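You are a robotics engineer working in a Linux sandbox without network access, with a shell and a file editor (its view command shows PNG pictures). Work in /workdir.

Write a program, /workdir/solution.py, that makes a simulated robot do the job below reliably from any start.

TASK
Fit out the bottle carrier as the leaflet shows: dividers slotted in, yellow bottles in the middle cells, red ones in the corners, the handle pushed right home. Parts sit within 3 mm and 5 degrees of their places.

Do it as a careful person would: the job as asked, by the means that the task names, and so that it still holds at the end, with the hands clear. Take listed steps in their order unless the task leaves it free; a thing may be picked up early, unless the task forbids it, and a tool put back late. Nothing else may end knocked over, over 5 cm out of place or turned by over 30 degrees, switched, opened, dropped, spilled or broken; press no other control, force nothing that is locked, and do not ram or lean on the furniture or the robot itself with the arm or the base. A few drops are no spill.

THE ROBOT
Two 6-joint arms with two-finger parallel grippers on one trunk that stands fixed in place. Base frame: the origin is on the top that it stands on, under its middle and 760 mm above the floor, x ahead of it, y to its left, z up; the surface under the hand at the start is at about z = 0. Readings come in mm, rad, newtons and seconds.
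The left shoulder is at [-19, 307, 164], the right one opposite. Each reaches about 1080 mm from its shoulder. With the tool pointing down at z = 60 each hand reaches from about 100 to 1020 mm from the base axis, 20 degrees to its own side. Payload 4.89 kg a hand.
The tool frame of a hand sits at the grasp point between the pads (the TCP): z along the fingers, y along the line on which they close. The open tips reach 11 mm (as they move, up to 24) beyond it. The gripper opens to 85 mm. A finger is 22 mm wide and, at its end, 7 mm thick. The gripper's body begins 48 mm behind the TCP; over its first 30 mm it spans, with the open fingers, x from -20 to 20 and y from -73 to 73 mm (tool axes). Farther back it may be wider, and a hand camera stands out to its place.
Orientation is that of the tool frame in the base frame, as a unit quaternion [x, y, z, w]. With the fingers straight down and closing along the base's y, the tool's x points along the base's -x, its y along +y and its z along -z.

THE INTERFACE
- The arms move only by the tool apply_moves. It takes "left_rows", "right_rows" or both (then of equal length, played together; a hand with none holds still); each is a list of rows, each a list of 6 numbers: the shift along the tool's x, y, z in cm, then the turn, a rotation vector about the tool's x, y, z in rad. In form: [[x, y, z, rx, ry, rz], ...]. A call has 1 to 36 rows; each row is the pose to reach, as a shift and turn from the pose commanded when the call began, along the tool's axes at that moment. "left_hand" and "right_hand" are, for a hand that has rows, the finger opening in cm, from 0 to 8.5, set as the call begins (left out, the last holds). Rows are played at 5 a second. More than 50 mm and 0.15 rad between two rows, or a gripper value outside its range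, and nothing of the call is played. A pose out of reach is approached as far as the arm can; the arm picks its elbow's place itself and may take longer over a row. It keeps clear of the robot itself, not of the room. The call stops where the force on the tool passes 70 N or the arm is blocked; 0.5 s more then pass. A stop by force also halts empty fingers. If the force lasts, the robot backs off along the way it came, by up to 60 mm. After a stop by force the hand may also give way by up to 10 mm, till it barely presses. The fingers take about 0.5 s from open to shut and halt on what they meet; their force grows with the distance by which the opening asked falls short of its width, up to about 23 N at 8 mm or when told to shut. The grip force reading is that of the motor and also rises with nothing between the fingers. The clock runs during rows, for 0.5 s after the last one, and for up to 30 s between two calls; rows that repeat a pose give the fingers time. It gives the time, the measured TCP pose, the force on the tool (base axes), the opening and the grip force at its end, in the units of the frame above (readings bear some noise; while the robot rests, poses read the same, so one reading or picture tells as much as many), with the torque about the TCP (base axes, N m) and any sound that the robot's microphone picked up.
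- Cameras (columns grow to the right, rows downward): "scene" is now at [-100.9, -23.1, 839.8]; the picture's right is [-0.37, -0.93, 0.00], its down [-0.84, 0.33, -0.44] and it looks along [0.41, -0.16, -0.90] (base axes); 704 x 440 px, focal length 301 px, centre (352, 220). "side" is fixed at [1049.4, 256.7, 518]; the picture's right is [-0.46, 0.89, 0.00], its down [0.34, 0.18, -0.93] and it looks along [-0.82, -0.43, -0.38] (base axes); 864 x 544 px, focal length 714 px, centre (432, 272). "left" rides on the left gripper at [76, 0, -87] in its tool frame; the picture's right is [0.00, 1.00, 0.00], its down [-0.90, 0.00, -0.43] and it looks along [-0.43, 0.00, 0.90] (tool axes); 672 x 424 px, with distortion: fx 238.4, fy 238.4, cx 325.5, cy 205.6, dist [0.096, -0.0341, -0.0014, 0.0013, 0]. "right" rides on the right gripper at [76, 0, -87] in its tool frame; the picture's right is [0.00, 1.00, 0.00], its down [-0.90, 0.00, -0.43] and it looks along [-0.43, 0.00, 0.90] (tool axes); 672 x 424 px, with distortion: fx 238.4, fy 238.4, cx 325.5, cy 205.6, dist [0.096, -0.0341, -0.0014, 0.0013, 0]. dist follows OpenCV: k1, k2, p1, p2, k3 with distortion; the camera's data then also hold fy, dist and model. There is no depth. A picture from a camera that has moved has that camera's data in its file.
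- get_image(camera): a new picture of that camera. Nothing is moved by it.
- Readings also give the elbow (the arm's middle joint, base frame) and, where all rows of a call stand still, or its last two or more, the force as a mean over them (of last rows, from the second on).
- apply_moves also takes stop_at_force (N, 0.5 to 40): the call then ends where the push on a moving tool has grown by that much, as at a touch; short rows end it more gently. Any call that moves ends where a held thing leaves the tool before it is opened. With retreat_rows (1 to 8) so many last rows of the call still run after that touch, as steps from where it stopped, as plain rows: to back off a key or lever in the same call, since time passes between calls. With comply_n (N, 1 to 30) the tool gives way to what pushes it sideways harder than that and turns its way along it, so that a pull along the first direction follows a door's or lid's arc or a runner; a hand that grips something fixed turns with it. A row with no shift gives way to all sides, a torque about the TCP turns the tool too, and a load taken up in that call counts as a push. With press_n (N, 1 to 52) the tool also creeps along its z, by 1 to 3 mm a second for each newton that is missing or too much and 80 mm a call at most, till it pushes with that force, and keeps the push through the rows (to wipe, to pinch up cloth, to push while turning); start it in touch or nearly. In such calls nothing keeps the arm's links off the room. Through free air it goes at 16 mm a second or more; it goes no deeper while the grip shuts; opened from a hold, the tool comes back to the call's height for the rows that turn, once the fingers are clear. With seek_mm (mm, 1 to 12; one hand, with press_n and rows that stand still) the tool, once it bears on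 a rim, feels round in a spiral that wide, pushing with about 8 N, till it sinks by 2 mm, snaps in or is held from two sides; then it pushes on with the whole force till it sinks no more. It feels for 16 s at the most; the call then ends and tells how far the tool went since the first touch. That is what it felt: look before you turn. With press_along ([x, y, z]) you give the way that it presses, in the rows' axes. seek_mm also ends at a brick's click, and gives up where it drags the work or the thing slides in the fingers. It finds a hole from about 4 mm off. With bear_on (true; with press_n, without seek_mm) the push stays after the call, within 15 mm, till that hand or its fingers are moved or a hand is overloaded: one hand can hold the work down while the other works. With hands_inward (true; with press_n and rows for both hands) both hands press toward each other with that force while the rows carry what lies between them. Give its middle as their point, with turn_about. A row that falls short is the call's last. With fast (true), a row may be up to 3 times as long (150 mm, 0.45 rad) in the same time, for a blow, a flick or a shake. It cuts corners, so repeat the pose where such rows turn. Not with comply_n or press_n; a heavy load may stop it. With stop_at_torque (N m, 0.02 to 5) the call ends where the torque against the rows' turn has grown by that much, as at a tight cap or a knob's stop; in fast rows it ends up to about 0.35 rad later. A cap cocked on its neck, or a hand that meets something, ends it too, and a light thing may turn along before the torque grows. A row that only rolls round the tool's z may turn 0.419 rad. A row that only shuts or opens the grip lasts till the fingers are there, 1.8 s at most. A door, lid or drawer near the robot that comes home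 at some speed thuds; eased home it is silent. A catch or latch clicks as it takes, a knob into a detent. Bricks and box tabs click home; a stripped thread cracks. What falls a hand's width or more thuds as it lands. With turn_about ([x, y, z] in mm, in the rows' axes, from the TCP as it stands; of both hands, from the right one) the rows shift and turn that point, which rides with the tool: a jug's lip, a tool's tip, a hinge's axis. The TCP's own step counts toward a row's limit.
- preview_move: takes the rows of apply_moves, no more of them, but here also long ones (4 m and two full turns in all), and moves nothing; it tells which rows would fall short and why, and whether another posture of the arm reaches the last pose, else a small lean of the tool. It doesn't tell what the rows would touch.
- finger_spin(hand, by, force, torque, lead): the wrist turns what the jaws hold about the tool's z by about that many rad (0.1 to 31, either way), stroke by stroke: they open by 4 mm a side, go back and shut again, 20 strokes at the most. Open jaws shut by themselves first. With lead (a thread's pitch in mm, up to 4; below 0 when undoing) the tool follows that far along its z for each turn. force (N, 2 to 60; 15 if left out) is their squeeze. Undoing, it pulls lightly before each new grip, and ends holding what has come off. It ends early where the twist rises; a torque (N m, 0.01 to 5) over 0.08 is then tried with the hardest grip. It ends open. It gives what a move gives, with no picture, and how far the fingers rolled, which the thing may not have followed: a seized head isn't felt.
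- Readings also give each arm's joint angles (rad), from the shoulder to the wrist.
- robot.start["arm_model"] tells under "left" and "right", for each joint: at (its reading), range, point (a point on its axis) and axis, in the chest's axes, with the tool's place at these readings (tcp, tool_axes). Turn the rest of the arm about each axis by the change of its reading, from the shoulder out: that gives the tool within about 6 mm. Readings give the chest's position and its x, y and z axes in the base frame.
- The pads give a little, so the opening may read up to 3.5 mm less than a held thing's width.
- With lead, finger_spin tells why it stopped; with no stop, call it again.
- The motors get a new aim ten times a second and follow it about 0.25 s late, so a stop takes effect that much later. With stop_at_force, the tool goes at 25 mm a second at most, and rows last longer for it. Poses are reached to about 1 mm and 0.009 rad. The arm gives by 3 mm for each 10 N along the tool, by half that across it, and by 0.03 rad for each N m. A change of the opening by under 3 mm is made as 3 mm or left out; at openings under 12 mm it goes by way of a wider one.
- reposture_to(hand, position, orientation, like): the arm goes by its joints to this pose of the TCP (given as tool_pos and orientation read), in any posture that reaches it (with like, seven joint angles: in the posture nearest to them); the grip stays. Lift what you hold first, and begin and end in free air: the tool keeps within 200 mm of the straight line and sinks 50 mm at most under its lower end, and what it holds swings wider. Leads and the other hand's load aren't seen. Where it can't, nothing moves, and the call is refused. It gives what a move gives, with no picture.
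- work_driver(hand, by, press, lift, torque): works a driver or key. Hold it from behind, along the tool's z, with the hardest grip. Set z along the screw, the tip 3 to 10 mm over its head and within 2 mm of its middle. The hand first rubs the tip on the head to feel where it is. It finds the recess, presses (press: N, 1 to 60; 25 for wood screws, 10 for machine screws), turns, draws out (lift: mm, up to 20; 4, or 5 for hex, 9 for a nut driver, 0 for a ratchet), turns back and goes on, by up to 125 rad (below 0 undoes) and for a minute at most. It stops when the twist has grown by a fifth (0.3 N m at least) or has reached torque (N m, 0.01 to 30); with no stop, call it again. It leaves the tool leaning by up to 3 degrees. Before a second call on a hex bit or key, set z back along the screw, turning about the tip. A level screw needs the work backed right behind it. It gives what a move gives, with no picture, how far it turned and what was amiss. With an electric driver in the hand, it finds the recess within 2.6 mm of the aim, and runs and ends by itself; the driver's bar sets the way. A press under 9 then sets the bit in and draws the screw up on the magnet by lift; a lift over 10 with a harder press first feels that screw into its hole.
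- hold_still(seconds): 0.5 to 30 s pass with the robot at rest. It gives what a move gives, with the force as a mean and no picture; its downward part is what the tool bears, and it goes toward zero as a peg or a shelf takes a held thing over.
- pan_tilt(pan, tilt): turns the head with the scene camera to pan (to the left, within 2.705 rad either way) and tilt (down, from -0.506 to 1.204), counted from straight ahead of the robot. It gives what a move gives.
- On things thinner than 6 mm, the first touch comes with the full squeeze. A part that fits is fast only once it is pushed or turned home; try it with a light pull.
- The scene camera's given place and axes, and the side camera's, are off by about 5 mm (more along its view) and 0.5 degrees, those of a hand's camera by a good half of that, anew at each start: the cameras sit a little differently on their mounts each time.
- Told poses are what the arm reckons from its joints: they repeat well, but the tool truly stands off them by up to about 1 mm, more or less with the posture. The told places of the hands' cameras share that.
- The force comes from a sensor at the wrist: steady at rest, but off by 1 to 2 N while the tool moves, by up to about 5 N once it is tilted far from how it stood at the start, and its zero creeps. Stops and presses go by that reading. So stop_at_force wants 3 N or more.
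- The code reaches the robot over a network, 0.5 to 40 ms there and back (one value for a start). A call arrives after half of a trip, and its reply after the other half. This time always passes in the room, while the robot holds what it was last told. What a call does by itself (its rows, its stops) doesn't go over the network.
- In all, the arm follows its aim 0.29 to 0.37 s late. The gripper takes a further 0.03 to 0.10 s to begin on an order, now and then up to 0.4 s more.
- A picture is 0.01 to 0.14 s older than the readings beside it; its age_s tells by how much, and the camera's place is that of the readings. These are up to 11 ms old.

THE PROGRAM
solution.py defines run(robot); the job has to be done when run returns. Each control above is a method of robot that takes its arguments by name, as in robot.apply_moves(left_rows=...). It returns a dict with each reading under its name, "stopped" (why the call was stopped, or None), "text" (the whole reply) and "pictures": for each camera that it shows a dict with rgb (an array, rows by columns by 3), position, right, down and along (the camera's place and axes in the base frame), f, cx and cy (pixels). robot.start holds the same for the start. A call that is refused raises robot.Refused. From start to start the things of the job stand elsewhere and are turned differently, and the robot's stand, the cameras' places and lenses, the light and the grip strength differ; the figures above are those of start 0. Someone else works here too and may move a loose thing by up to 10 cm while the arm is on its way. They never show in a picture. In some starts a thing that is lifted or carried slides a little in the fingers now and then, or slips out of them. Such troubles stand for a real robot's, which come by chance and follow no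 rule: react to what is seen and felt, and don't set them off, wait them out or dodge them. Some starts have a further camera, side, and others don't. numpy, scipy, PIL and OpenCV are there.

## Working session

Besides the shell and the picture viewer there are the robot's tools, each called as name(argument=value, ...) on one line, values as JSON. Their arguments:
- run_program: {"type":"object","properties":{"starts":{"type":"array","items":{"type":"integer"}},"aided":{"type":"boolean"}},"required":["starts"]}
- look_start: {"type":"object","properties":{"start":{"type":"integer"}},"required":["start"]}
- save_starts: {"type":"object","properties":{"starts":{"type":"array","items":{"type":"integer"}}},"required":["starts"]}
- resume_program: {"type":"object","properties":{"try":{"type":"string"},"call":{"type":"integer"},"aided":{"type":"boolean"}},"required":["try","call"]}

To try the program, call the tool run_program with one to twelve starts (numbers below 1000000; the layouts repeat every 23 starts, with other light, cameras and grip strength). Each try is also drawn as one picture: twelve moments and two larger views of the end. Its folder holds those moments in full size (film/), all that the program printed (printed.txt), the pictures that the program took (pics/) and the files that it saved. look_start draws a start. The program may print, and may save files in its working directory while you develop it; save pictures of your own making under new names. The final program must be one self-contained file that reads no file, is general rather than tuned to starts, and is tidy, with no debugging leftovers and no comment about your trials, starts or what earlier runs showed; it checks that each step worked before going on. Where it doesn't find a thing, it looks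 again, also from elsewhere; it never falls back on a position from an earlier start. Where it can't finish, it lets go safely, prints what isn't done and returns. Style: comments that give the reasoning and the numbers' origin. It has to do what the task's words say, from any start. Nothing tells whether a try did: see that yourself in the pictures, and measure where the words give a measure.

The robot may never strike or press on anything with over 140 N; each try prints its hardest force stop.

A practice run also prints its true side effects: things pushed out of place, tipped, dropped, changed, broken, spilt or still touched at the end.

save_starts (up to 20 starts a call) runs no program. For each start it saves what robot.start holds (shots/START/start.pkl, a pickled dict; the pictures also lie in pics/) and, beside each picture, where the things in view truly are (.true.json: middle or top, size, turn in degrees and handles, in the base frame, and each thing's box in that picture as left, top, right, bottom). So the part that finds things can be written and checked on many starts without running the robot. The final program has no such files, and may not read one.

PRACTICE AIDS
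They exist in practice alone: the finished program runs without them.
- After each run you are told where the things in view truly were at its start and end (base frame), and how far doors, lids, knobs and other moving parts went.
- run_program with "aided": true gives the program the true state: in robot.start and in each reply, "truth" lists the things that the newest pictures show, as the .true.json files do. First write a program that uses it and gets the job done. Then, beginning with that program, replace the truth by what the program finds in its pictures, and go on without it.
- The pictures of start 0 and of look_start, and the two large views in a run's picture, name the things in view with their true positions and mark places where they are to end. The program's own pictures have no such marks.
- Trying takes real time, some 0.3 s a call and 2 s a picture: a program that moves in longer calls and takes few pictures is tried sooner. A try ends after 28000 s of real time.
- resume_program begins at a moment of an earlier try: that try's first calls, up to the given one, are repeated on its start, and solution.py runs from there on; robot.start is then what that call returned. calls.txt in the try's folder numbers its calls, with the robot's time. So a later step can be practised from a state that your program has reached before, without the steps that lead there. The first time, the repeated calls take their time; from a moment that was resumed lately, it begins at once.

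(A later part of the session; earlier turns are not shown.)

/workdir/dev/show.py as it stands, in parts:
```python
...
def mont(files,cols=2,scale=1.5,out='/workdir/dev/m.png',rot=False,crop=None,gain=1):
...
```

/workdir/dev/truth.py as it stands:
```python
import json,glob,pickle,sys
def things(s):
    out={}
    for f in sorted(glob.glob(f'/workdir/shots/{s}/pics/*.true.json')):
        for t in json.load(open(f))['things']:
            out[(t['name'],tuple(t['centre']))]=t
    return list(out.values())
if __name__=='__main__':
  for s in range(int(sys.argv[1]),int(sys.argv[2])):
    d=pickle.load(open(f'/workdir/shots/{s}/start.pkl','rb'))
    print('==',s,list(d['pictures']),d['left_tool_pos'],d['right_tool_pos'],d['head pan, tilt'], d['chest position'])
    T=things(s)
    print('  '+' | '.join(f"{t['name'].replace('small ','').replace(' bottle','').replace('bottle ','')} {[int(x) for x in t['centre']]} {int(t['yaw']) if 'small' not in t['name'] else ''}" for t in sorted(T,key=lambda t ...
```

```bash
cd /workdir; cat src/e_vision.py dev/lib.py dev/t_cal.py
```

```text
# ------------------------------------------------------------------ pictures


def nudge(step):
    """The pose of a small step: a shift in mm and a turn in degrees about x, y and z."""
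    return pose(step[:3], rotation(np.radians(step[3:])))


class View:
    """One picture, with the camera's pose and the balls of the robot that may stand in its way."""

    def __init__(self, picture, correction, blockers):
        self.rgb = cv2.GaussianBlur(picture["rgb"].astype(np.float32), (0, 0), 0.6)
        axes = Rotation.from_matrix(np.array([picture["right"], picture["down"], picture["along"]]).T).as_matrix()
        self.told = pose(picture["position"], axes)
        self.pose = self.told @ correction
        self.focal = np.array([picture["f"], picture.get("fy", picture["f"])])
        self.centre = np.array([picture["cx"], picture["cy"]])
        self.distortion = picture.get("dist", np.zeros(5))
        self.blockers = blockers

    def pixels(self, points, camera=None):
        camera = self.pose if camera is None else camera
        local = (points - camera[:3, 3]) @ camera[:3, :3]
        x, y = (local[..., k] / np.maximum(local[..., 2], 1e-3) for k in (0, 1))
        k1, k2, p1, p2, k3 = self.distortion
        r2 = np.minimum(x * x + y * y, 2.6)     # beyond the picture's corners the polynomial would fold back
        stretch = 1 + r2 * (k1 + r2 * (k2 + r2 * k3))
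        x, y = np.clip(x, -9, 9), np.clip(y, -9, 9)
        bent = np.stack([x * stretch + 2 * p1 * x * y + p2 * (r2 + 2 * x * x), y * stretch + p1 * (r2 + 2 * y * y) + 2 * p2 * x * y], -1)
        return bent * self.focal + self.centre

    def framed(self, pixels, margin=3):
        return np.all((pixels > margin) & (pixels < np.array(self.rgb.shape[1::-1]) - 1 - margin), axis=-1)

    def sees(self, points, things):
        """Which points are in the picture and hidden neither by the robot nor by one of the things."""
        seen = self.framed(self.pixels(points))
        eye = self.pose[:3, 3]
        rays, balls = points[seen] - eye, self.blockers[:, :3] - eye
        reach = np.linalg.norm(rays, axis=1)[:, None]
        along = rays @ balls.T / reach
        blocked = (along > 0) & (along < reach) & ((balls ** 2).sum(1) - along ** 2 < self.blockers[:, 3] ** 2)
        seen[seen] = ~blocked.any(1)
        for thing in things:
            back = inverse(thing.pose)
            for solid in SOLIDS[thing.kind]:
                # Shrunk a little, so that a body does not hide its own edges.
                seen[seen] = ~solid.hides(place(back, eye), place(back, points[seen]), -0.3)
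        return seen

    def sample(self, pixels, image=None):
        image = self.rgb if image is None else image
        flat = pixels.reshape(len(pixels), -1, 2).astype(np.float32)
        return cv2.remap(image, flat, None, cv2.INTER_LINEAR, borderMode=cv2.BORDER_REPLICATE).reshape(*pixels.shape[:-1], *image.shape[2:])


# ------------------------------------------------------------------ outlines


def strokes(lines, spacing):
    """Points along straight lines, short of their ends, and the lines' directions there."""
    points, directions = [], []
    for a, b in np.array(lines, float):
        count = max(1, int(np.linalg.norm(b - a) / spacing))
        points.append(a + np.outer((np.arange(count) + 0.5) / count, b - a))
        directions.append(np.tile(unit(b - a), (count, 1)))
    return np.vstack(points), np.vstack(directions)


def chain(corners):
    return list(zip(corners, corners[1:]))


def carrier_outline():
    lines = []
    for s in (-1, 1):
        lines += [((-END_INNER, s * v, WALL_TOP), (END_INNER, s * v, WALL_TOP)) for v in (HALF_INNER, HALF_OUTER)]
        lines += chain([(-END_OUTER, s * HALF_OUTER, 0), (END_OUTER, s * HALF_OUTER, 0)])
        lines += chain([(s * END_OUTER, -HALF_OUTER, 0), (s * END_OUTER, HALF_OUTER, 0)])
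        for u in (END_INNER, END_OUTER):
            lines.append(((s * u, -14, END_TOP), (s * u, 14, END_TOP)))
            for t in (-1, 1):
                lines += chain([(s * u, t * v, z) for v, z in END_SHAPE[u == END_INNER:4]])
    return strokes(lines, 4.0)


class Edges:
    """The edges of a thing as one view should show them, and how sharply the picture changes across each."""

    def __init__(self, view, thing, others, reach):
        points, directions = outline(thing.kind, place(inverse(thing.pose), view.pose[:3, 3]))
        world = place(thing.pose, points)
        at = view.pixels(world)
        run = view.pixels(place(thing.pose, points + directions)) - at
        # An edge that points at the camera has no direction in the picture.
        keep = np.linalg.norm(run, axis=1) * np.linalg.norm(world - view.pose[:3, 3], axis=1) > 0.25 * view.focal[0]
        keep[keep] = view.sees(world[keep], [thing, *others])
        self.view, self.points, self.at, along = view, points[keep], at[keep], unit(run[keep])
        self.across = along[:, ::-1] * (1, -1)
        self.offsets = np.arange(-reach - 1, reach + 1.01, 0.5)
        self.sharpness = np.zeros((0, len(self.offsets)))
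        if keep.any():
            steps = np.r_[self.offsets[0] - 0.5, self.offsets, self.offsets[-1] + 0.5]
            grid = self.at[:, None, None] + steps[:, None, None] * self.across[:, None, None] + np.array([-1.5, 0, 1.5])[:, None] * along[:, None, None]
            colours = view.sample(grid).mean(2)
            # Relative to the local brightness, so that shade matters little; 40 keeps the grain of dark places down.
            self.sharpness = np.linalg.norm(colours[:, 2:] - colours[:, :-2], axis=2) / (np.linalg.norm(colours[:, 1:-1], axis=2).mean(1, keepdims=True) + 40)

    def shifts(self, where, camera=None):
        """How far each edge point moves across its edge when thing and camera are at these poses."""
        return ((self.view.pixels(place(where, self.points), camera) - self.at) * self.across).sum(1)

    def nearest(self, spread):
        """For each point the offset of the clearest edge near it, and that edge's weight from 0 to 1."""
        before, peak, after = self.sharpness[:, :-2], self.sharpness[:, 1:-1], self.sharpness[:, 2:]
        weight = np.where((peak > before) & (peak >= after), peak ** 2 / (peak ** 2 + CLEAR_EDGE ** 2), 0)
        best = (weight * np.exp(-0.5 * (self.offsets[1:-1] / spread) ** 2)).argmax(1)
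        a, b, c, w = (values[np.arange(len(best)), best] for values in (before, peak, after, weight))
        return self.offsets[1:-1][best] + 0.25 * (a - c) / np.minimum(a - 2 * b + c, -1e-9) * (w > 0), w


CLEAR_EDGE = 0.04       # a change of 4 % a pixel is about three times what wood grain and noise give


def slopes(function, count):
    """The derivatives of a function of so many numbers, at zero."""
    zero = function(np.zeros(count))
    return np.array([(function(0.05 * step) - zero) / 0.05 for step in np.eye(count)]).T


def robust_step(slope, offsets, weights, prior, scale):
    """The least-squares step that explains the offsets, with outliers set aside. prior = (value so far, spread)."""
    step = np.zeros(slope.shape[1])
    for narrow in (3, 2, 1.4, 1, 1):
        w = weights / (1 + ((offsets - slope @ step) / (narrow * scale)) ** 2) ** 2
        normal = slope.T @ (w[:, None] * slope) + np.diag(prior[1] ** -2.0)
        step = np.linalg.solve(normal, slope.T @ (w * offsets) - prior[0] / prior[1] ** 2)
    return step, normal


class Fit:
    """A thing's pose after fitting its outline to pictures; support is the share of the outline that was found."""

    def __init__(self, views, thing, others, ranges, pivot=None, search=True):
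        """ranges: how far the thing may be off along and about each axis of the pivot frame (its own if None)."""
        ranges = np.array(ranges, float)
        free = np.flatnonzero(ranges)
        pivot = thing.pose if pivot is None else pivot
        trial = Thing(thing.kind, thing.pose, thing.colour)

        def moved(numbers):
            step = np.zeros(6)
            step[free] = numbers
            return pivot @ nudge(step) @ inverse(pivot) @ thing.pose

        def gather(reach):
            trial.pose = moved(numbers)
            edges = [Edges(view, trial, others, reach) for view in views]
            return edges, slopes(lambda step: np.concatenate([e.shifts(moved(numbers + step)) for e in edges]), len(free))

        numbers = np.zeros(len(free))
        self.pose, self.support, self.count = thing.pose, 0.0, 0
        if search:
            edges, slope = gather(24)
            if len(slope) < 12:
                return
            numbers = best_step(np.vstack([e.sharpness for e in edges]), slope, ranges[free])
        for spread in (2.5, 1.5, 1.2):
            edges, slope = gather(4)
            if len(slope) < 12:
                return
            offsets, weights = np.hstack([e.nearest(spread) for e in edges])
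            step, normal = robust_step(slope, offsets, weights, (numbers, ranges[free] / 3), 0.8)
            numbers = numbers + step
        self.pose, self.count, self.numbers = moved(numbers), len(slope), numbers
        self.support = float(np.mean(weights * (np.abs(offsets - slope @ step) < 0.8)))
        self.spread = np.sqrt(np.diag(np.linalg.inv(normal)))


def best_step(sharpness, slope, ranges):
    """Of all steps within the ranges, the one that lays most of the outline on edges. Coarse to fine."""
    votes = (sharpness ** 2 / (sharpness ** 2 + (2 * CLEAR_EDGE) ** 2)).astype(np.float32)
    votes -= cv2.blur(votes, (25, 1))           # clutter earns nothing
    rows, middle = np.arange(len(votes)), votes.shape[1] // 2
    pixel = 1 / np.maximum(np.sqrt((slope ** 2).mean(0)), 1e-3)     # the step in each number that shifts the outline by a pixel
    centres, extent = np.zeros((1, len(ranges))), ranges
    for coarse in (2.0, 0.7):
        most = int((6000 / len(centres)) ** (1 / len(ranges)))
        axes = [np.linspace(-r, r, min(most, int(2 * r / (coarse * p)) + 1) | 1) if r > coarse * p else np.zeros(1) for r, p in zip(extent, pixel)]
        steps = (centres[:, None] + np.stack(np.meshgrid(*axes), -1).reshape(-1, len(ranges))).reshape(-1, len(ranges))
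        table = cv2.GaussianBlur(votes, (0, 1), coarse)
        table[:, [0, -1]] = 0
        scores = table[rows, np.clip(np.rint(2 * steps @ slope.T).astype(int) + middle, 0, 2 * middle)].mean(1)
        centres = steps[np.argsort(-scores)[:12]]
        extent = np.array([max(a[1] - a[0], coarse * p) if len(a) > 1 else r for a, p, r in zip(axes, pixel, extent)])
    return centres[0]


def calibrate(views, carrier, others):
    """The correction of a camera's told mount, and the carrier's pose, from views of the carrier from several sides."""
    # Each view is first fitted by itself, as the mount's error puts the carrier elsewhere in each.
    edges, found, weights = [], [], []
    for view in views:
        rough = Fit([view], carrier, others, (15, 15, 0, 0, 0, 5))
        fit = Fit([view], Thing("carrier", rough.pose), others, (4, 4, 7, 0.8, 0.8, 1.5), search=False)
        if fit.support > 0.35:
            edges.append(Edges(view, Thing("carrier", fit.pose), others, 3))
    if len(edges) < 2:
        return None
    # The task gives the mounts' errors as about 3 mm and 0.3 degrees; the tool stands off its told place by up to 1 mm.
    spreads = np.r_[3, 3, 4, 0.4, 0.4, 0.4, 20, 20, 5, [0.25] * 3 * len(edges)]
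    numbers = np.zeros(len(spreads))

    def shifts(n):
        where = carrier.pose @ nudge([n[6], n[7], 0, 0, 0, n[8]])
        return np.concatenate([e.shifts(where, pose(off) @ e.view.told @ nudge(n[:6])) for e, off in zip(edges, n[9:].reshape(-1, 3))])

    offsets, weights = np.hstack([e.nearest(1.2) for e in edges])
    for scale in (8, 1.5, 0.7):
        slope = slopes(lambda step: shifts(numbers + step), len(numbers))
        numbers += robust_step(slope, offsets - shifts(numbers), weights / 4, (numbers, spreads), scale)[0]
    calibrate.debug=(numbers,np.median(abs(offsets-shifts(numbers))[weights>.5]),edges,offsets-shifts(numbers),weights)
    return nudge(numbers[:6]), carrier.pose @ nudge([numbers[6], numbers[7], 0, 0, 0, numbers[8]])


CARRIER_OUTLINE = carrier_outline()


def outline(kind, eye):
    return CARRIER_OUTLINE
import glob,pickle,sys,os,time
sys.path.insert(0,'/workdir/dev')
for _f in sorted(glob.glob('/workdir/src/[a-z]_*.py')): exec(compile(open(_f).read(),_f,'exec'))
_d=pickle.load(open('/workdir/shots/12/start.pkl','rb'))
ARMS={h:Arm(h,_d['arm_model'][h],np.array(_d['chest position'])) for h in HANDS}
def load(f): return pickle.load(open(f,'rb'))
def toolof(p,h): n=p['now']; return pose(n[h+'_tool_pos'],Rotation.from_quat(n[h+'_orientation']).as_matrix())
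def blockers(p):
    n=p['now']; cam=np.array(p['position'])
    b=np.vstack([x for h in HANDS for x in (*ARMS[h].links(np.delete(n[h+'_joint angles'],2)),place_balls(toolof(p,h),gripper_balls(n[h+'_width'])))])
    return b[np.linalg.norm(b[:,:3]-cam,axis=1)>b[:,3]+30]
def view(f,corr=np.eye(4)):
    p=load(f) if isinstance(f,str) else f; v=View(p,corr,blockers(p)); v.p=p; v.name=f if isinstance(f,str) else ''; return v
NAMES={'long':'long divider','short':'short divider','handle':'carrier handle','carrier':'bottle carrier'}
def true_pose(kind,t):
    c=np.array(t['centre'])
    if kind=='carrier': return pose((*c[:2],0))@turn(Z,t['yaw'])
    if kind in('long','short'): return pose(c)@turn(Z,t['yaw'])@shift(0,0,-t['size'][2]/2)
    if kind=='bottle': return pose((*c[:2],t['foot_top_z'][0]))
    return pose(c)@turn(Z,t['yaw']+90)@shift(-121)@turn(Y,90)
def true_things(truth):
    out=[]
    for t in truth:
        kind=next((k for k,v in NAMES.items() if v==t['name']),'bottle' if 'small' in t['name'] else None)
        if kind: th=Thing(kind,true_pose(kind,t),t['name'].split()[1] if kind=='bottle' else None); th.t=t; out.append(th)
    return out
def draw(v,items,scale=2,crop=None,gain=1.3,label=''):
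    im=np.clip(cv2.resize(v.p['rgb'][:,:,::-1],None,fx=scale,fy=scale,interpolation=cv2.INTER_CUBIC)*float(gain),0,255).astype(np.uint8)
    for th,others in items:
        e=Edges(v,th,others,3)
        if not len(e.at): continue
        o,w=e.nearest(1.2)
        for a,oo,ww in zip(e.at,o,w):
            c=(0,255,0) if abs(oo)<.8 and ww>.4 else (0,0,255) if ww>.4 else (255,128,0)
            cv2.circle(im,tuple(np.rint(((a+.5)*scale-.5)*16).astype(int)),16,c,-1,cv2.LINE_AA,4)
    if crop: im=im[int(crop[1]*scale):int(crop[3]*scale),int(crop[0]*scale):int(crop[2]*scale)].copy()
    cv2.putText(im,label or os.path.basename(v.name),(8,22),0,.6,(0,255,255),2); return im
def sheet(ims,cols,out='/workdir/dev/m.png'):
    H=max(i.shape[0] for i in ims);W=max(i.shape[1] for i in ims)
    ims=[cv2.copyMakeBorder(i,0,H-i.shape[0],0,W-i.shape[1],0) for i in ims]
    while len(ims)%cols: ims.append(np.zeros_like(ims[0]))
    cv2.imwrite(out,np.vstack([np.hstack(ims[i:i+cols]) for i in range(0,len(ims),cols)]))
np.set_printoptions(precision=2,suppress=True,linewidth=170)
from lib import *
ims=[]
for s,y in ((0,-117),(2,-117),(7,-117),(8,-17)):
    for h in 'rl':
        V=[view(f) for f in sorted(glob.glob(f'/workdir/runs/014_start{s}/*cal{h}.pkl'))]
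        oth=[t for t in true_things(V[0].p['truth']) if t.kind!='carrier']
        C=Thing('carrier',pose((228,y-4,0))@turn(Z,-88)); t=time.time()
        corr,P=calibrate(V,C,oth); d=calibrate.debug
        print(s,h,d[0][:6],P[:2,3]-(225,y),round(heading(P[:3,0])+90,2),'res',round(d[1],2),d[0][9:],round(time.time()-t,1))
        for v in V:
            v.pose=v.told@corr
            if (s,h) in((0,'r'),(8,'l')): ims.append(draw(v,[(Thing('carrier',P),oth)],1.7,(130,0,520,330)))
sheet(ims,3)
```

```bash
cd /workdir; cat dev/survey.py dev/show.py dev/geo.py dev/fake.py dev/fakerun.py; ls runs/014_start7 | head -120 | tr '\n' ' '
```

```text
import pickle
NAMES={'long':'long divider','short':'short divider','handle':'carrier handle','carrier':'bottle carrier'}
def tname(t): return NAMES.get(t.kind) or f'small {t.colour} bottle'
def true_pose(kind,t):
    c=np.array(t['centre'])
    if kind=='carrier': return pose((*c[:2],0))@turn(Z,t['yaw'])
    if kind in('long','short'): return pose(c)@turn(Z,t['yaw'])@shift(0,0,-t['size'][2]/2)
    if kind=='bottle': return pose((*c[:2],t['foot_top_z'][0]))
    return pose(c)@turn(Z,t['yaw']+90)@shift(-121)@turn(Y,90)
def middle(t): return place(t.pose,{'carrier':(0,0,110),'long':(0,0,37),'short':(0,0,46),'bottle':(0,0,83),'handle':(0,0,121)}[t.kind])
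LEVEL=turn(Y,-90)
class Logged:
    def __init__(s,robot): s.r=robot; s.start=robot.start; s.Refused=robot.Refused; s.now=robot.start
    def __getattr__(s,k): return getattr(s.r,k)
    def apply_moves(s,**a):
        n=s.r.apply_moves(**a); h='left' if 'left_rows' in a else 'right'; s.now=n
        extra=[l for l in n['text'].split('\n') if not l.startswith(('left_','right_','chest','head','t:','left joints','right joints','truth'))]
        print(f"  {h[0]} t{n['t']} n{len(a[h+'_rows'])} p{n[h+'_tool_pos']} F{n[h+'_force']} M{n[h+'_torque']} w{n[h+'_width']}",*[e[:230] for e in extra])
        return n
class Survey:
    def __init__(s,robot):
        s.robot=Logged(robot); s.b=Body(s.robot); s.n=0; s.seen={}
        s.b.things=[Thing('mast',np.eye(4))]
        s.fitted=[]
    def learn(s,truth):
        for t in truth:
            kind=next((k for k,v in NAMES.items() if v==t['name']),'bottle' if 'small' in t['name'] else None)
            if kind: 
                th=Thing(kind,true_pose(kind,t),t['name'].split()[1] if kind=='bottle' else None); th.tilt=t['tilt']; s.b.things.append(th)
        s.C=[t for t in s.b.things if t.kind=='carrier'][0]
    def snap(s,cam,name,update=True):
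        r=s.robot.get_image(camera=cam); pic=dict(r['pictures'][cam]); s.truth=pic['truth']=r.get('truth'); pic['camera']=cam
        pic['now']={k:v for k,v in s.b.now.items() if k not in('pictures','truth','arm_model')}; s.n+=1
        pic['load']={h:(l[0].kind,l[1]) for h,l in s.b.load.items() if l}
        pickle.dump(pic,open(f'{s.n:03d}_{name}.pkl','wb')); print(f'PIC {s.n:03d}_{name}')
        held={id(l[0]):h for h,l in s.b.load.items() if l}
        for h,l in s.b.load.items():
            if l: l[0].pose=s.b.tool(h)@inverse(l[1])
        for name in {t['name'] for t in s.truth}:
            mine=[th for th in s.b.things if th.kind!='mast' and tname(th)==name]; ts=[t for t in s.truth if t['name']==name]
            if not mine: continue
            from scipy.optimize import linear_sum_assignment
            D=cdist([middle(th) for th in mine],[t['centre'] for t in ts])
            for i,j in zip(*linear_sum_assignment(np.minimum(D,130))):
                th,t=mine[i],ts[j]; d=np.array(t['centre'])-middle(th)
                if id(th) in held:
                    T=s.b.tool(held[id(th)]); print('    HELD',name,'off(tool)',np.round(d@T[:3,:3],1).tolist(),t['centre'],t['yaw'],t['tilt']); th.off=d; th.tilt=t['tilt']
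                else:
                    if D[i,j]>3.5 or t['tilt']!=th.tilt: print('    MOVED',name,np.round(d,0).tolist(),t['centre'],t['yaw'],t['tilt'])
                    th.pose=true_pose(th.kind,t); th.tilt=t['tilt']
    def choose(s,h,part,grips,opening,seat):
        b=s.b; best=None; other=np.vstack([*b.arms[OTHER[h]].links(b.arms[OTHER[h]].joints(PARK[OTHER[h]])),place_balls(PARK[OTHER[h]],gripper_balls(85))])
        for k,G in enumerate(grips):
            r=b.room(h,[shift(0,0,z)@part.pose@G for z in (0,35,70,110)],opening,but=[part],other=other,floor=0)
            if r<2: continue
            r2,way=seat(G,other); sc=min(r,r2,12)-k*0.02
            if best is None or sc>best[0]: best=(sc,G,way,r,r2)
        print('CHOSE',part.kind,best and np.round([best[0],best[3],best[4]],1)); return best
    def pick(s,h,part,grips,opening,seat,tag):
        b=s.b
        for k in range(3):
            c=s.choose(h,part,grips,opening,seat)
            if not c: return None
            G=c[1]; P=part.pose
            if b.travel(h,shift(0,0,70)@P@G,opening): return None
            s.snap(h,tag+'_pre')
            if np.linalg.norm(P[:3,3]-part.pose[:3,3])<6: break
        P=part.pose
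        b.go(h,shift(0,0,40)@P@G); r=b.go(h,P@G,touch=8); b.grip(h,0)
        if b.width(h)<2: s.snap(h,tag+'_missed'); b.go(h,shift(0,0,70)@b.aim[h],opening=opening); return None
        b.load[h]=(part,G); s.snap(h,tag+'_shut')
        b.go(h,shift(0,0,35)@P@G,step=15); s.snap(h,tag+'_lift')
        return c
    def lost(s,h,part,tag):
        b=s.b
        if b.width(h)>2 and np.linalg.norm(getattr(part,'off',0))<30: return False
        print('LOST',part.kind); s.snap(h,tag+'_lost'); b.load[h]=None; s.snap('scene',tag+'_lostS'); s.snap('side',tag+'_lostD')
        b.go(h,raised(b.aim[h],max(b.aim[h][2,3],330)),opening=85); s.snap(h,tag+'_lost2'); return True
    def put(s,h,part,way,opening,tag):
        b=s.b; G=b.load[h][1]
        b.travel(h,s.C.pose@way[0]@G); s.snap(h,tag+'_hover')
        if s.lost(h,part,tag): return False
        fix=pose(-part.off) if np.linalg.norm(part.off)>2 else np.eye(4)
        b.go(h,fix@s.C.pose@way[0]@G,fix@s.C.pose@way[1]@G,step=25); s.snap(h,tag+'_low')
        if s.lost(h,part,tag): return False
        r=b.go(h,*[fix@s.C.pose@W@G for W in way[2:-1]],shift(0,0,-3)@fix@s.C.pose@way[-1]@G,touch=7,twist=3)
        s.snap(h,tag+'_in'); part.pose=b.tool(h)@inverse(G); b.load[h]=None
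        b.grip(h,opening); b.go(h,shift(0,0,45)@b.aim[h],step=20); s.snap(h,tag+'_off'); s.fitted.append(part); return True
    def loose(s,kind,colour=None): return [t for t in s.b.things if t.kind==kind and t.colour==colour and t not in s.fitted and t.tilt==(90 if kind=='handle' else 0)]
    def sheet(s,kind,goal):
        b=s.b; h='left'
        for attempt in range(2):
            parts=sorted(s.loose(kind),key=lambda t:t.pose[1,3])
            if not parts: return
            part=parts[0]
            grips=[turn(Z,f)@hand_down((o,0,z),0,l) for o,z,l in ([(7,74,10),(12,74,5),(20,74,0)] if kind=='long' else [(20,97,25),(25,97,30)]) for f in (0,180)]
            def seat(G,other):
                best=(-99,None)
                for f in (0,180):
                    for tw in ((20,-20) if kind=='long' else (0,12,-12)):
                        g=goal@turn(Z,f); way=[shift(0,0,230)@g@turn(Z,tw),shift(0,0,85)@g@turn(Z,tw),shift(0,0,85)@g,g]
                        Ts=[between(A,B,k) for A,B in zip(way,way[1:]) for k in np.linspace(0,1,5)]
                        r=b.room(h,[s.C.pose@T@G for T in Ts],20,but=[part],other=other,floor=best[0])
                        if r>best[0]: best=(r,way)
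                return best
            c=s.pick(h,part,grips,35,seat,kind)
            if c and not s.lost(h,part,kind) and s.put(h,part,c[2],16,kind): return
    def bottle(s,colour,u,v):
        b=s.b; h='right'
        for attempt in range(2):
            parts=sorted(s.loose('bottle',colour),key=lambda t:-t.pose[1,3])
            if not parts: return
            part=parts[0]; cache={}
            grips=[hand_down((0,0,163),y,l) for l in (20,0,30) for y in sorted(range(-180,180,30),key=abs)]
            def seat(G,other):
                lean=round(angle_between(G[:3,2],-Z)); y0=heading(G[:3,1])-90
                if lean not in cache:
                    cache[lean]={y:b.room(h,[shift(*place(s.C.pose,(u,v,FLOOR+z)))@hand_down((0,0,163),y,lean) for z in (0,30,60,110,170,230)],46,but=[part],other=other,floor=0) for y in range(-180,180,15)}
                y=max(cache[lean],key=lambda y:min(12,cache[lean][y])-abs(y-y0)/200)
                g=shift(u,v,FLOOR)@turn(Z,y-y0-heading(s.C.pose[:3,0])); i=shift(-np.sign(u)*4)
                return cache[lean][y],[shift(0,0,230)@i@g,shift(0,0,105)@i@g,shift(0,0,105)@g,g]
            c=s.pick(h,part,grips,52,seat,'b')
            if c and not s.lost(h,part,'b') and s.put(h,part,c[2],46,'b'): return
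    def handle(s):
        b=s.b; h='left'
        def at(u): return shift(u,0,HOLE_HEIGHT)@turn(Y,90)
        for attempt in range(2):
            parts=s.loose('handle')
            if not parts: return
            part=parts[0]
            grips=[LEVEL@hand_down((160,0,12),y,l,r) for r in (0,15,-15,30,-30) for y,l in ((0,10),(0,0),(0,15),(0,-10),(180,0),(180,-10),(180,10))]
            def seat(G,other): return b.room(h,[s.C.pose@shift(0,0,z)@at(u)@G for u,z in ((125,40),(125,0),(60,0),(0,0))],30,but=[part],other=other,floor=0),None
            c=s.pick(h,part,grips,40,seat,'h')
            if not c or s.lost(h,part,'h'): continue
            G=c[1]; b.travel(h,s.C.pose@at(125)@G); s.snap(h,'h_before'); s.snap('scene','h_beforeS')
            if s.lost(h,part,'h'): continue
            r=b.go(h,s.C.pose@at(-33)@G,touch=6); s.snap(h,'h_half')
            if r: return
            part.pose=b.tool(h)@inverse(G); b.load[h]=None; b.grip(h,40); b.go(h,shift(0,0,60)@b.aim[h],step=20); s.snap(h,'h_free')
            G2=LEVEL@hand_down((48,0,12),0,0)
            b.travel(h,shift(0,0,60)@s.C.pose@at(-33)@G2); s.snap(h,'h_pre2'); b.go(h,s.C.pose@at(-33)@G2,touch=8); b.grip(h,0); s.snap(h,'h_re')
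            b.go(h,s.C.pose@at(-121)@G2,touch=6); s.snap(h,'h_home'); b.grip(h,40); b.go(h,shift(0,0,60)@b.aim[h],step=20); return
def run(robot):
    s=Survey(robot); b=s.b
    for h in HANDS:
        if b.arms[h].joints(b.tool(h)) is not None and abs(b.joints(h)[0])<2: b.go(h,raised(b.aim[h],max(420,b.aim[h][2,3])))
    b.park('right'); b.park('left'); s.robot.pan_tilt(pan=0,tilt=1.15); s.snap('scene','scene'); first=[t for t in s.truth if t['name']!='bottle carrier']
    more=robot.start['truth']+s.truth
    for p in ((400,-100,420),(330,-60,400),(300,0,380)):
        if any(t['name']=='bottle carrier' for t in more): break
        b.travel('right',hand_down(p,0)); s.snap('right','find'); more=more+s.truth
    s.learn(first+[t for t in more if t['name']=='bottle carrier'][:1])
    for h in ('right','left'):
        b.park(OTHER[h]); c=s.C.pose[:3,3]
        if h=='right': b.travel(h,hand_down((400,-290,400),0)); s.snap(h,'overR'); b.travel(h,hand_down((400,-330,380),-60,10)); s.snap(h,'overR')
        else: b.travel(h,hand_down((400,150,400),0)); s.snap(h,'overL')
        for y in (0,-90,90) if h=='right' else (90,0,-90):
            T=hand_down(c+(0,0,290),y,10); print('view',b.travel(h,T)); s.snap(h,'cal'+h[0])
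    s.sheet('long',shift(0,0,FLOOR))
    for u in (33,-33): s.sheet('short',shift(u,0,FLOOR)@turn(Z,90))
    for i,(u,v) in enumerate([(0,33),(0,-33),(66,33),(66,-33),(-66,33),(-66,-33)]): s.bottle('yellow' if i<2 else 'red',u,v)
    s.handle()
    b.travel('left',hand_down(s.C.pose[:3,3]+(60,0,330),0)); s.snap('left','end')
import pickle,numpy as np,cv2,sys
def load(f): return pickle.load(open(f,'rb'))
def mont(files,cols=2,scale=1.5,out='/workdir/dev/m.png',rot=False,crop=None,gain=1):
    ims=[]
    for f in files:
        im=load(f)['rgb'][:,:,::-1].copy() if f.endswith('pkl') else cv2.imread(f)
        if crop: im=im[crop[1]:crop[3],crop[0]:crop[2]]
        if rot: im=im[::-1,::-1]
        im=cv2.resize(im,None,fx=scale,fy=scale,interpolation=cv2.INTER_CUBIC)
        if gain!=1: im=np.clip(im.astype(float)*gain,0,255).astype(np.uint8)
        cv2.putText(im,f.split('/')[-1][:-4],(8,22),0,0.7,(0,255,0),2)
        ims.append(im)
    H=max(i.shape[0] for i in ims);W=max(i.shape[1] for i in ims)
    ims=[cv2.copyMakeBorder(i,0,H-i.shape[0],0,W-i.shape[1],0) for i in ims]
    while len(ims)%cols: ims.append(np.zeros_like(ims[0]))
    cv2.imwrite(out,np.vstack([np.hstack(ims[i:i+cols]) for i in range(0,len(ims),cols)]))
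import numpy as np,cv2,pickle
from scipy.spatial.transform import Rotation as Rot
def load(f): return pickle.load(open(f,'rb'))
def camR(p): return np.array([p['right'],p['down'],p['along']]).T
def proj(p,X,cal=None):
    R=camR(p); c=np.array(p['position'],float)
    if cal is not None:
        c=c+R@cal[:3]; R=R@Rot.from_rotvec(cal[3:6]).as_matrix()
    Y=(np.asarray(X,float)-c)@R
    x=Y[...,0]/Y[...,2]; y=Y[...,1]/Y[...,2]
    k1,k2,p1,p2,k3=p.get('dist',np.zeros(5))
    r2=x*x+y*y; g=1+k1*r2+k2*r2**2+k3*r2**3
    xd=x*g+2*p1*x*y+p2*(r2+2*x*x); yd=y*g+p1*(r2+2*y*y)+2*p2*x*y
    bad=(Y[...,2]<=1)|(r2>2.6)
    uv=np.stack([p['f']*xd+p['cx'],p.get('fy',p['f'])*yd+p['cy']],-1)
    uv[bad]=-1e3
    return uv
def rect(p,o,a,b,ar,br,s=4,cal=None,gain=1.6,grid=10):
    A=np.arange(ar[0],ar[1],1/s);B=np.arange(br[1],br[0],-1/s)
    X=np.array(o,float)+A[None,:,None]*np.array(a,float)+B[:,None,None]*np.array(b,float)
    uv=proj(p,X,cal).astype(np.float32)
    im=cv2.remap(p['rgb'][:,:,::-1].copy(),uv[...,0],uv[...,1],cv2.INTER_CUBIC)
    im=np.clip(im*float(gain),0,255).astype(np.uint8)
    for x in range(int(np.ceil(ar[0]/grid))*grid,int(ar[1]),grid):
        for y in range(int(np.ceil(br[0]/grid))*grid,int(br[1])+1,grid):
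            cv2.circle(im,(int((x-ar[0])*s),int((br[1]-y)*s)),1,(255,255,0),-1)
        if x%(2*grid)==0: cv2.putText(im,str(x),(int((x-ar[0])*s)-8,im.shape[0]-4),0,.4,(0,255,0),1)
    for y in range(int(np.ceil(br[0]/grid))*grid,int(br[1]),grid):
        if y%(2*grid)==0: cv2.putText(im,str(y),(2,int((br[1]-y)*s)+4),0,.4,(0,255,0),1)
    return im
"""Kinematic stand-in for the robot: checks row limits and planning without physics."""
import pickle,sys,time,numpy as np
sys.path.insert(0,'/workdir/dev'); sys.path.insert(0,'/workdir')
import truth
import solution as S
class Fake:
    class Refused(Exception): pass
    def __init__(s,n):
        s.start=pickle.load(open(f'/workdir/shots/{n}/start.pkl','rb')); s.start['truth']=truth.things(n); s.now=dict(s.start); s.now['text']=''; s.now['stopped']=None
        s.b=S.Body(s); s.T={h:s.b.tool(h) for h in S.HANDS}; s.t=0; s.calls=0
    def set(s,h,T):
        s.T[h]=T; q=s.b.arms[h].joints(T); assert q is not None
        s.now=dict(s.now); s.now[h+'_tool_pos']=T[:3,3].round(1).tolist(); s.now[h+'_orientation']=S.Rotation.from_matrix(T[:3,:3]).as_quat().tolist(); s.now[h+'_joint angles']=np.insert(q,2,0).tolist(); s.now['t']=round(s.t,1)
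    def apply_moves(s,**a):
        h='left' if 'left_rows' in a else 'right'; rows=a[h+'_rows']; assert 1<=len(rows)<=36
        P=np.eye(4); s.calls+=1
        for r in rows:
            Q=S.pose(np.array(r[:3])*10,S.rotation(r[3:])); d,g=S.gap(P,Q); assert d<=50 and g<=8.59,(d,g); P=Q
            s.t+=max(.2,d/25 if 'stop_at_force' in a else 0)
        s.t+=.5; s.set(h,s.T[h]@P)
        if h+'_hand' in a: s.now[h+'_width']=a[h+'_hand']*10 or 10
        return s.now
    def reposture_to(s,hand,position,orientation,like): s.set(hand,S.pose(position,S.Rotation.from_quat(orientation).as_matrix())); return s.now
    def pan_tilt(s,**a): return s.now
from fake import *
import io,contextlib
def snap(s,cam,name):
    for h,l in s.b.load.items():
        if l: l[0].off=np.zeros(3)
    s.truth=s.robot.start['truth']; print('PIC',name)
S.Survey.snap=snap
for n in map(int,sys.argv[1:]):
    f=Fake(n); t=time.time(); o=io.StringIO()
    try:
        with contextlib.redirect_stdout(o): S.run(f)
    except Exception as e: print('EXC',repr(e))
    L=o.getvalue().split('\n'); open(f'/tmp/fake{n}.txt','w').write(o.getvalue())
    print(n,'t',round(f.t),'calls',f.calls,'cpu',round(time.time()-t),[l[6:] for l in L if l.startswith('CHOSE')],[l for l in L if l.startswith('view') and 'None' not in l],sum(l.endswith('_off') or l.endswith('home') for l in L))
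001_scene.pkl 002_overR.pkl 003_overR.pkl 004_calr.pkl 005_calr.pkl 006_calr.pkl 007_overL.pkl 008_call.pkl 009_call.pkl 010_call.pkl 011_long_pre.pkl 012_long_shut.pkl 013_long_lift.pkl 014_long_hover.pkl 015_long_low.pkl 016_long_in.pkl 017_long_off.pkl 018_short_pre.pkl 019_short_shut.pkl 020_short_lift.pkl 021_short_hover.pkl 022_short_low.pkl 023_short_in.pkl 024_short_off.pkl 025_short_pre.pkl 026_short_shut.pkl 027_short_lift.pkl 028_short_hover.pkl 029_short_low.pkl 030_short_in.pkl 031_short_off.pkl 032_b_pre.pkl 033_b_shut.pkl 034_b_lift.pkl 035_b_hover.pkl 036_b_low.pkl 037_b_in.pkl 038_b_off.pkl 039_b_pre.pkl 040_b_shut.pkl 041_b_lift.pkl 042_b_hover.pkl 043_b_low.pkl 044_b_in.pkl 045_b_off.pkl 046_b_pre.pkl 047_b_shut.pkl 048_b_lift.pkl 049_b_hover.pkl 050_b_low.pkl 051_b_in.pkl 052_b_off.pkl 053_b_pre.pkl 054_b_shut.pkl 055_b_lift.pkl 056_b_hover.pkl 057_b_low.pkl 058_b_in.pkl 059_b_off.pkl 060_b_pre.pkl 061_b_shut.pkl 062_b_lift.pkl 063_b_hover.pkl 064_b_low.pkl 065_b_in.pkl 066_b_off.pkl 067_b_pre.pkl 068_b_shut.pkl 069_b_lift.pkl 070_b_hover.pkl 071_b_low.pkl 072_b_in.pkl 073_b_off.pkl 074_h_pre.pkl 075_h_shut.pkl 076_h_lift.pkl 077_h_before.pkl 078_h_beforeS.pkl 079_h_half.pkl 080_h_free.pkl 081_h_pre2.pkl 082_h_re.pkl 083_h_home.pkl 084_end.pkl calls.txt film film.png pics printed.txt solution.py 
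```

View /workdir/start0/pics/000_scene.png

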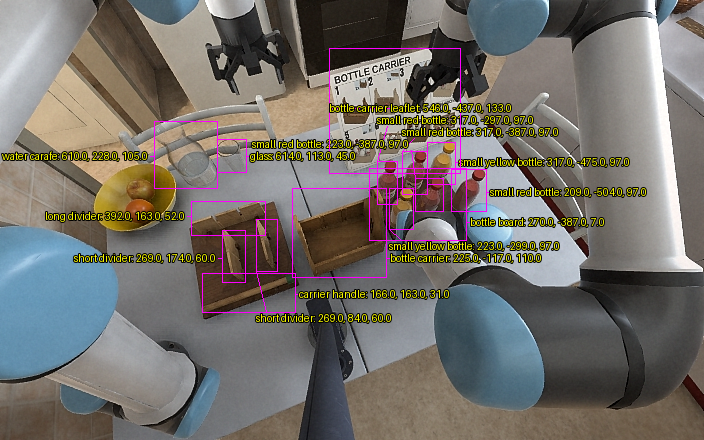

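```bash
cd /workdir/dev; python -c "
from show import *
import glob
mont([f'/workdir/runs/014_start{s}/001_scene.pkl' for s in (0,2,7,8)],2,2.2,crop=(130,20,570,300))
mont([f'/workdir/runs/014_start{s}/{n}.pkl' for n in ('002_overR','007_overL') for s in (0,8)],2,1.4,out='/workdir/dev/m2.png')
"
```

```text
(no output)
```

View /workdir/dev/m.png

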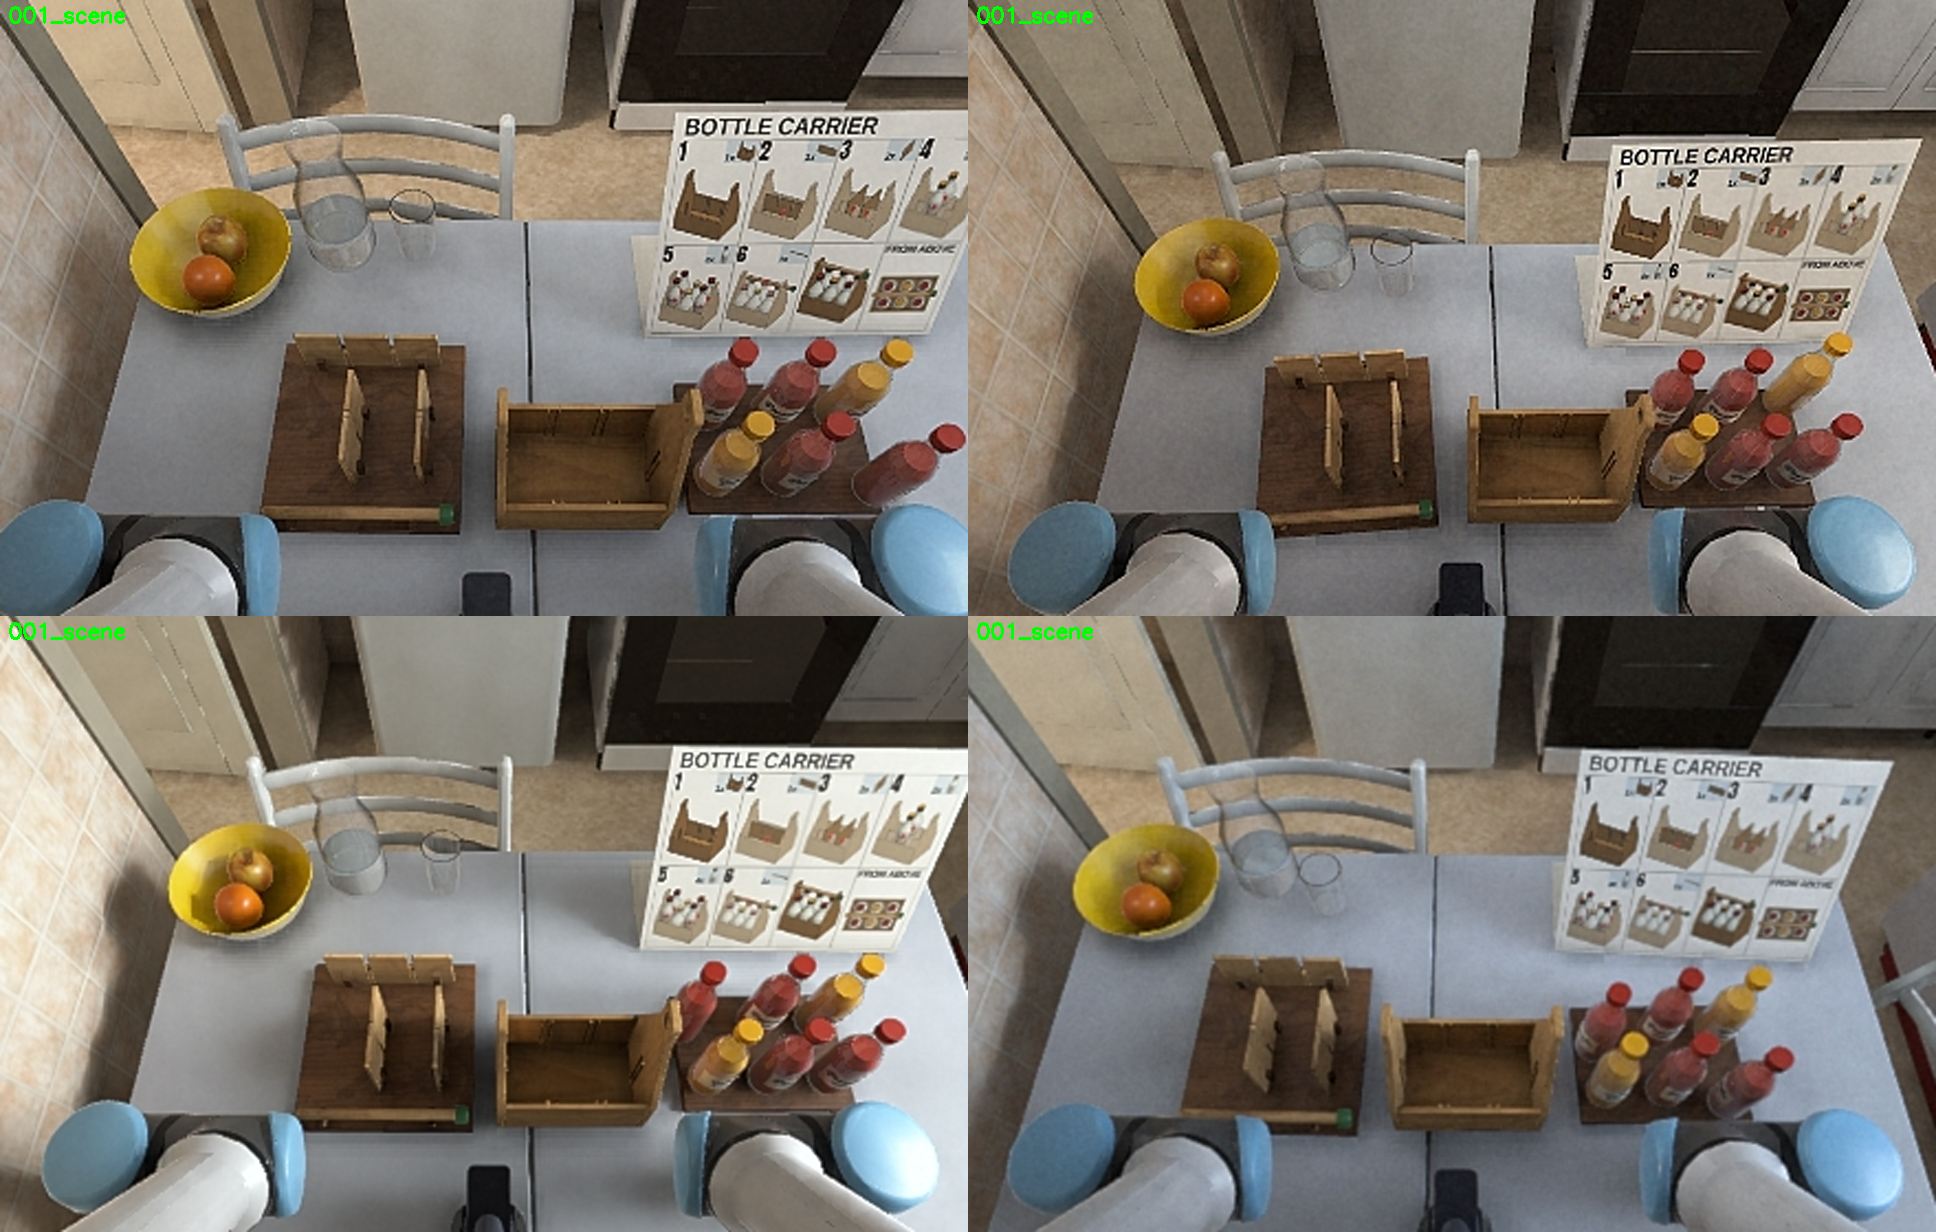

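View /workdir/dev/m2.png

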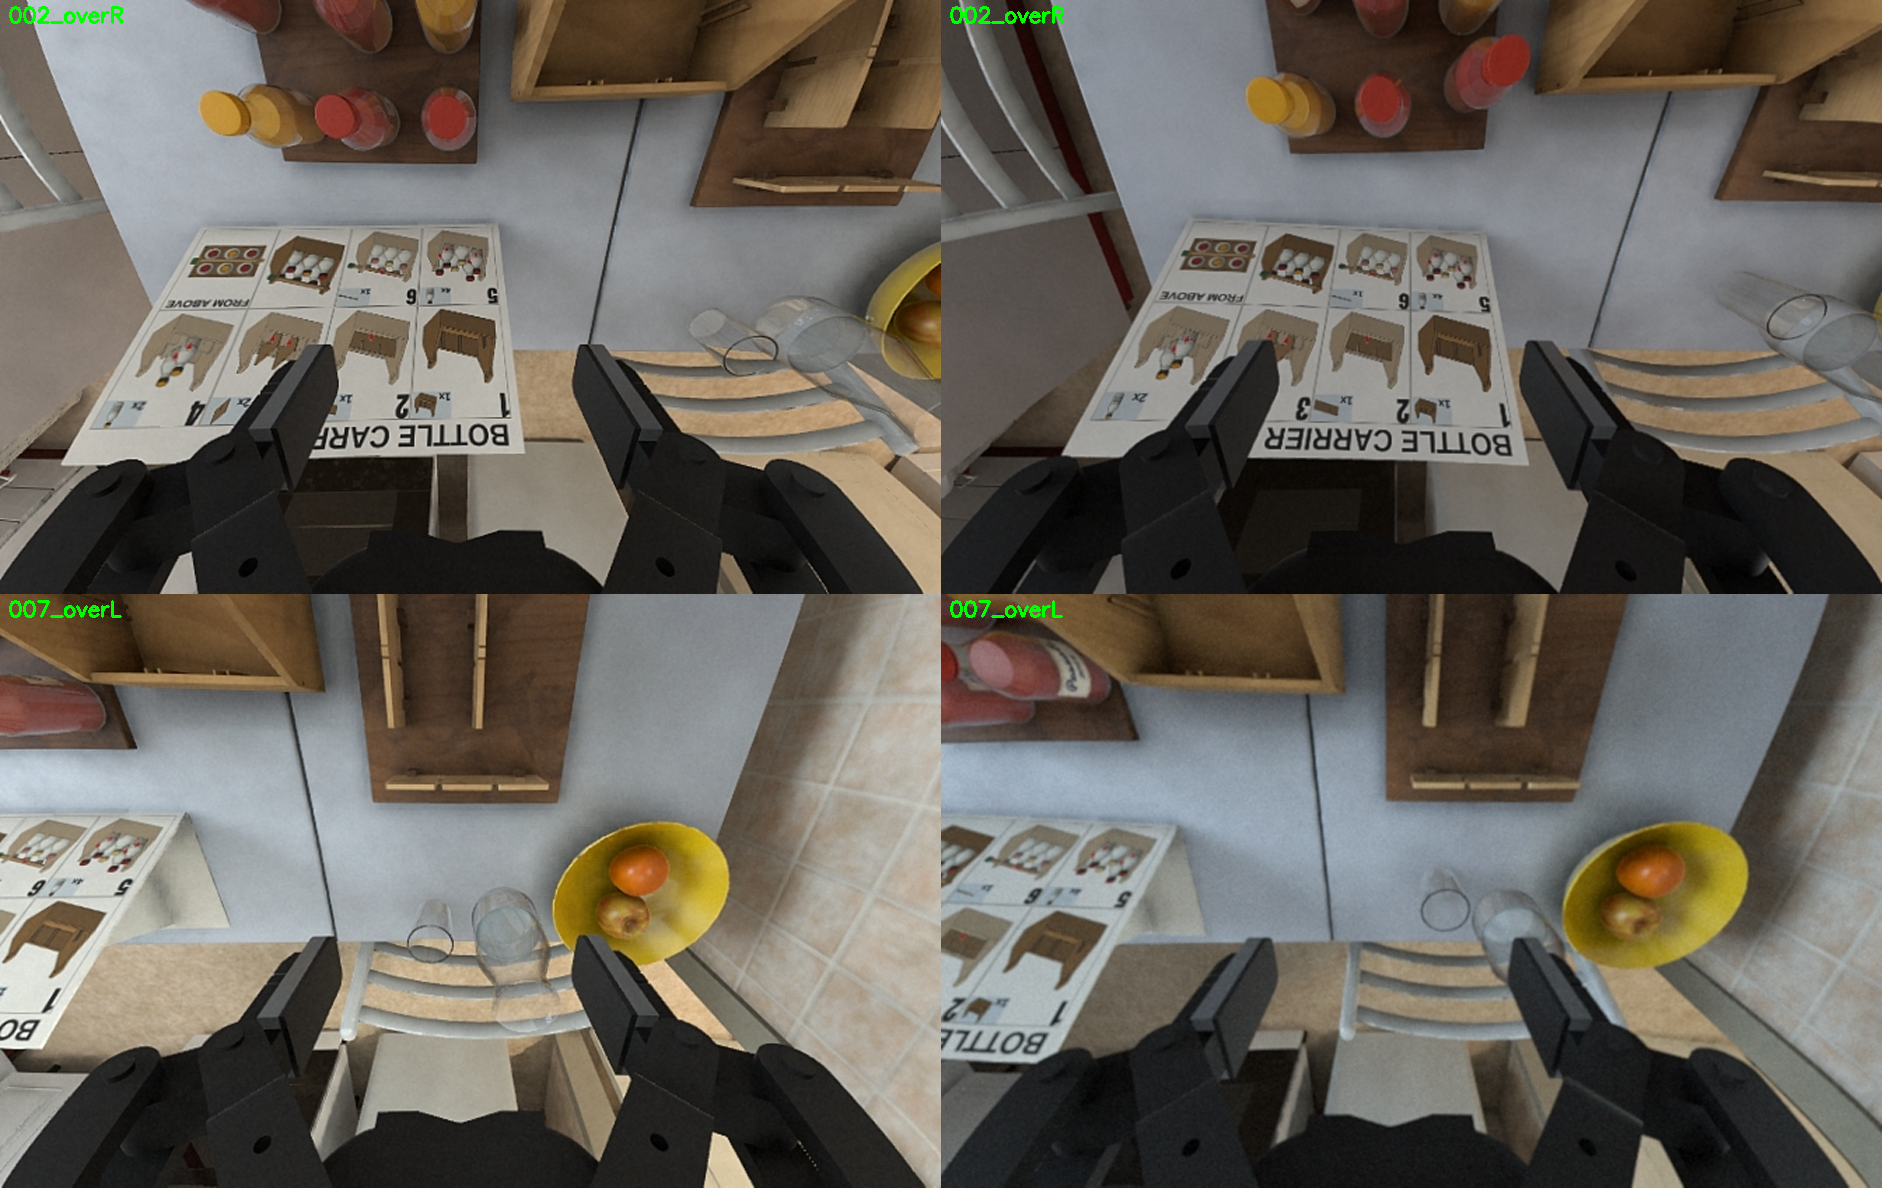

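```bash
cd /workdir/dev; python -c "
from show import *
import glob
R='/workdir/runs/014_start7/'
mont([glob.glob(R+f'{i:03d}_*pkl')[0] for i in (11,12,14,15,16,17,18,19,21,22,23,24)],3,1.0)
mont([glob.glob(R+f'{i:03d}_*pkl')[0] for i in (32,33,35,36,38,74,75,77,79,80,82,83)],3,1.0,out='/workdir/dev/m2.png')
"
```

```text
(no output)
```

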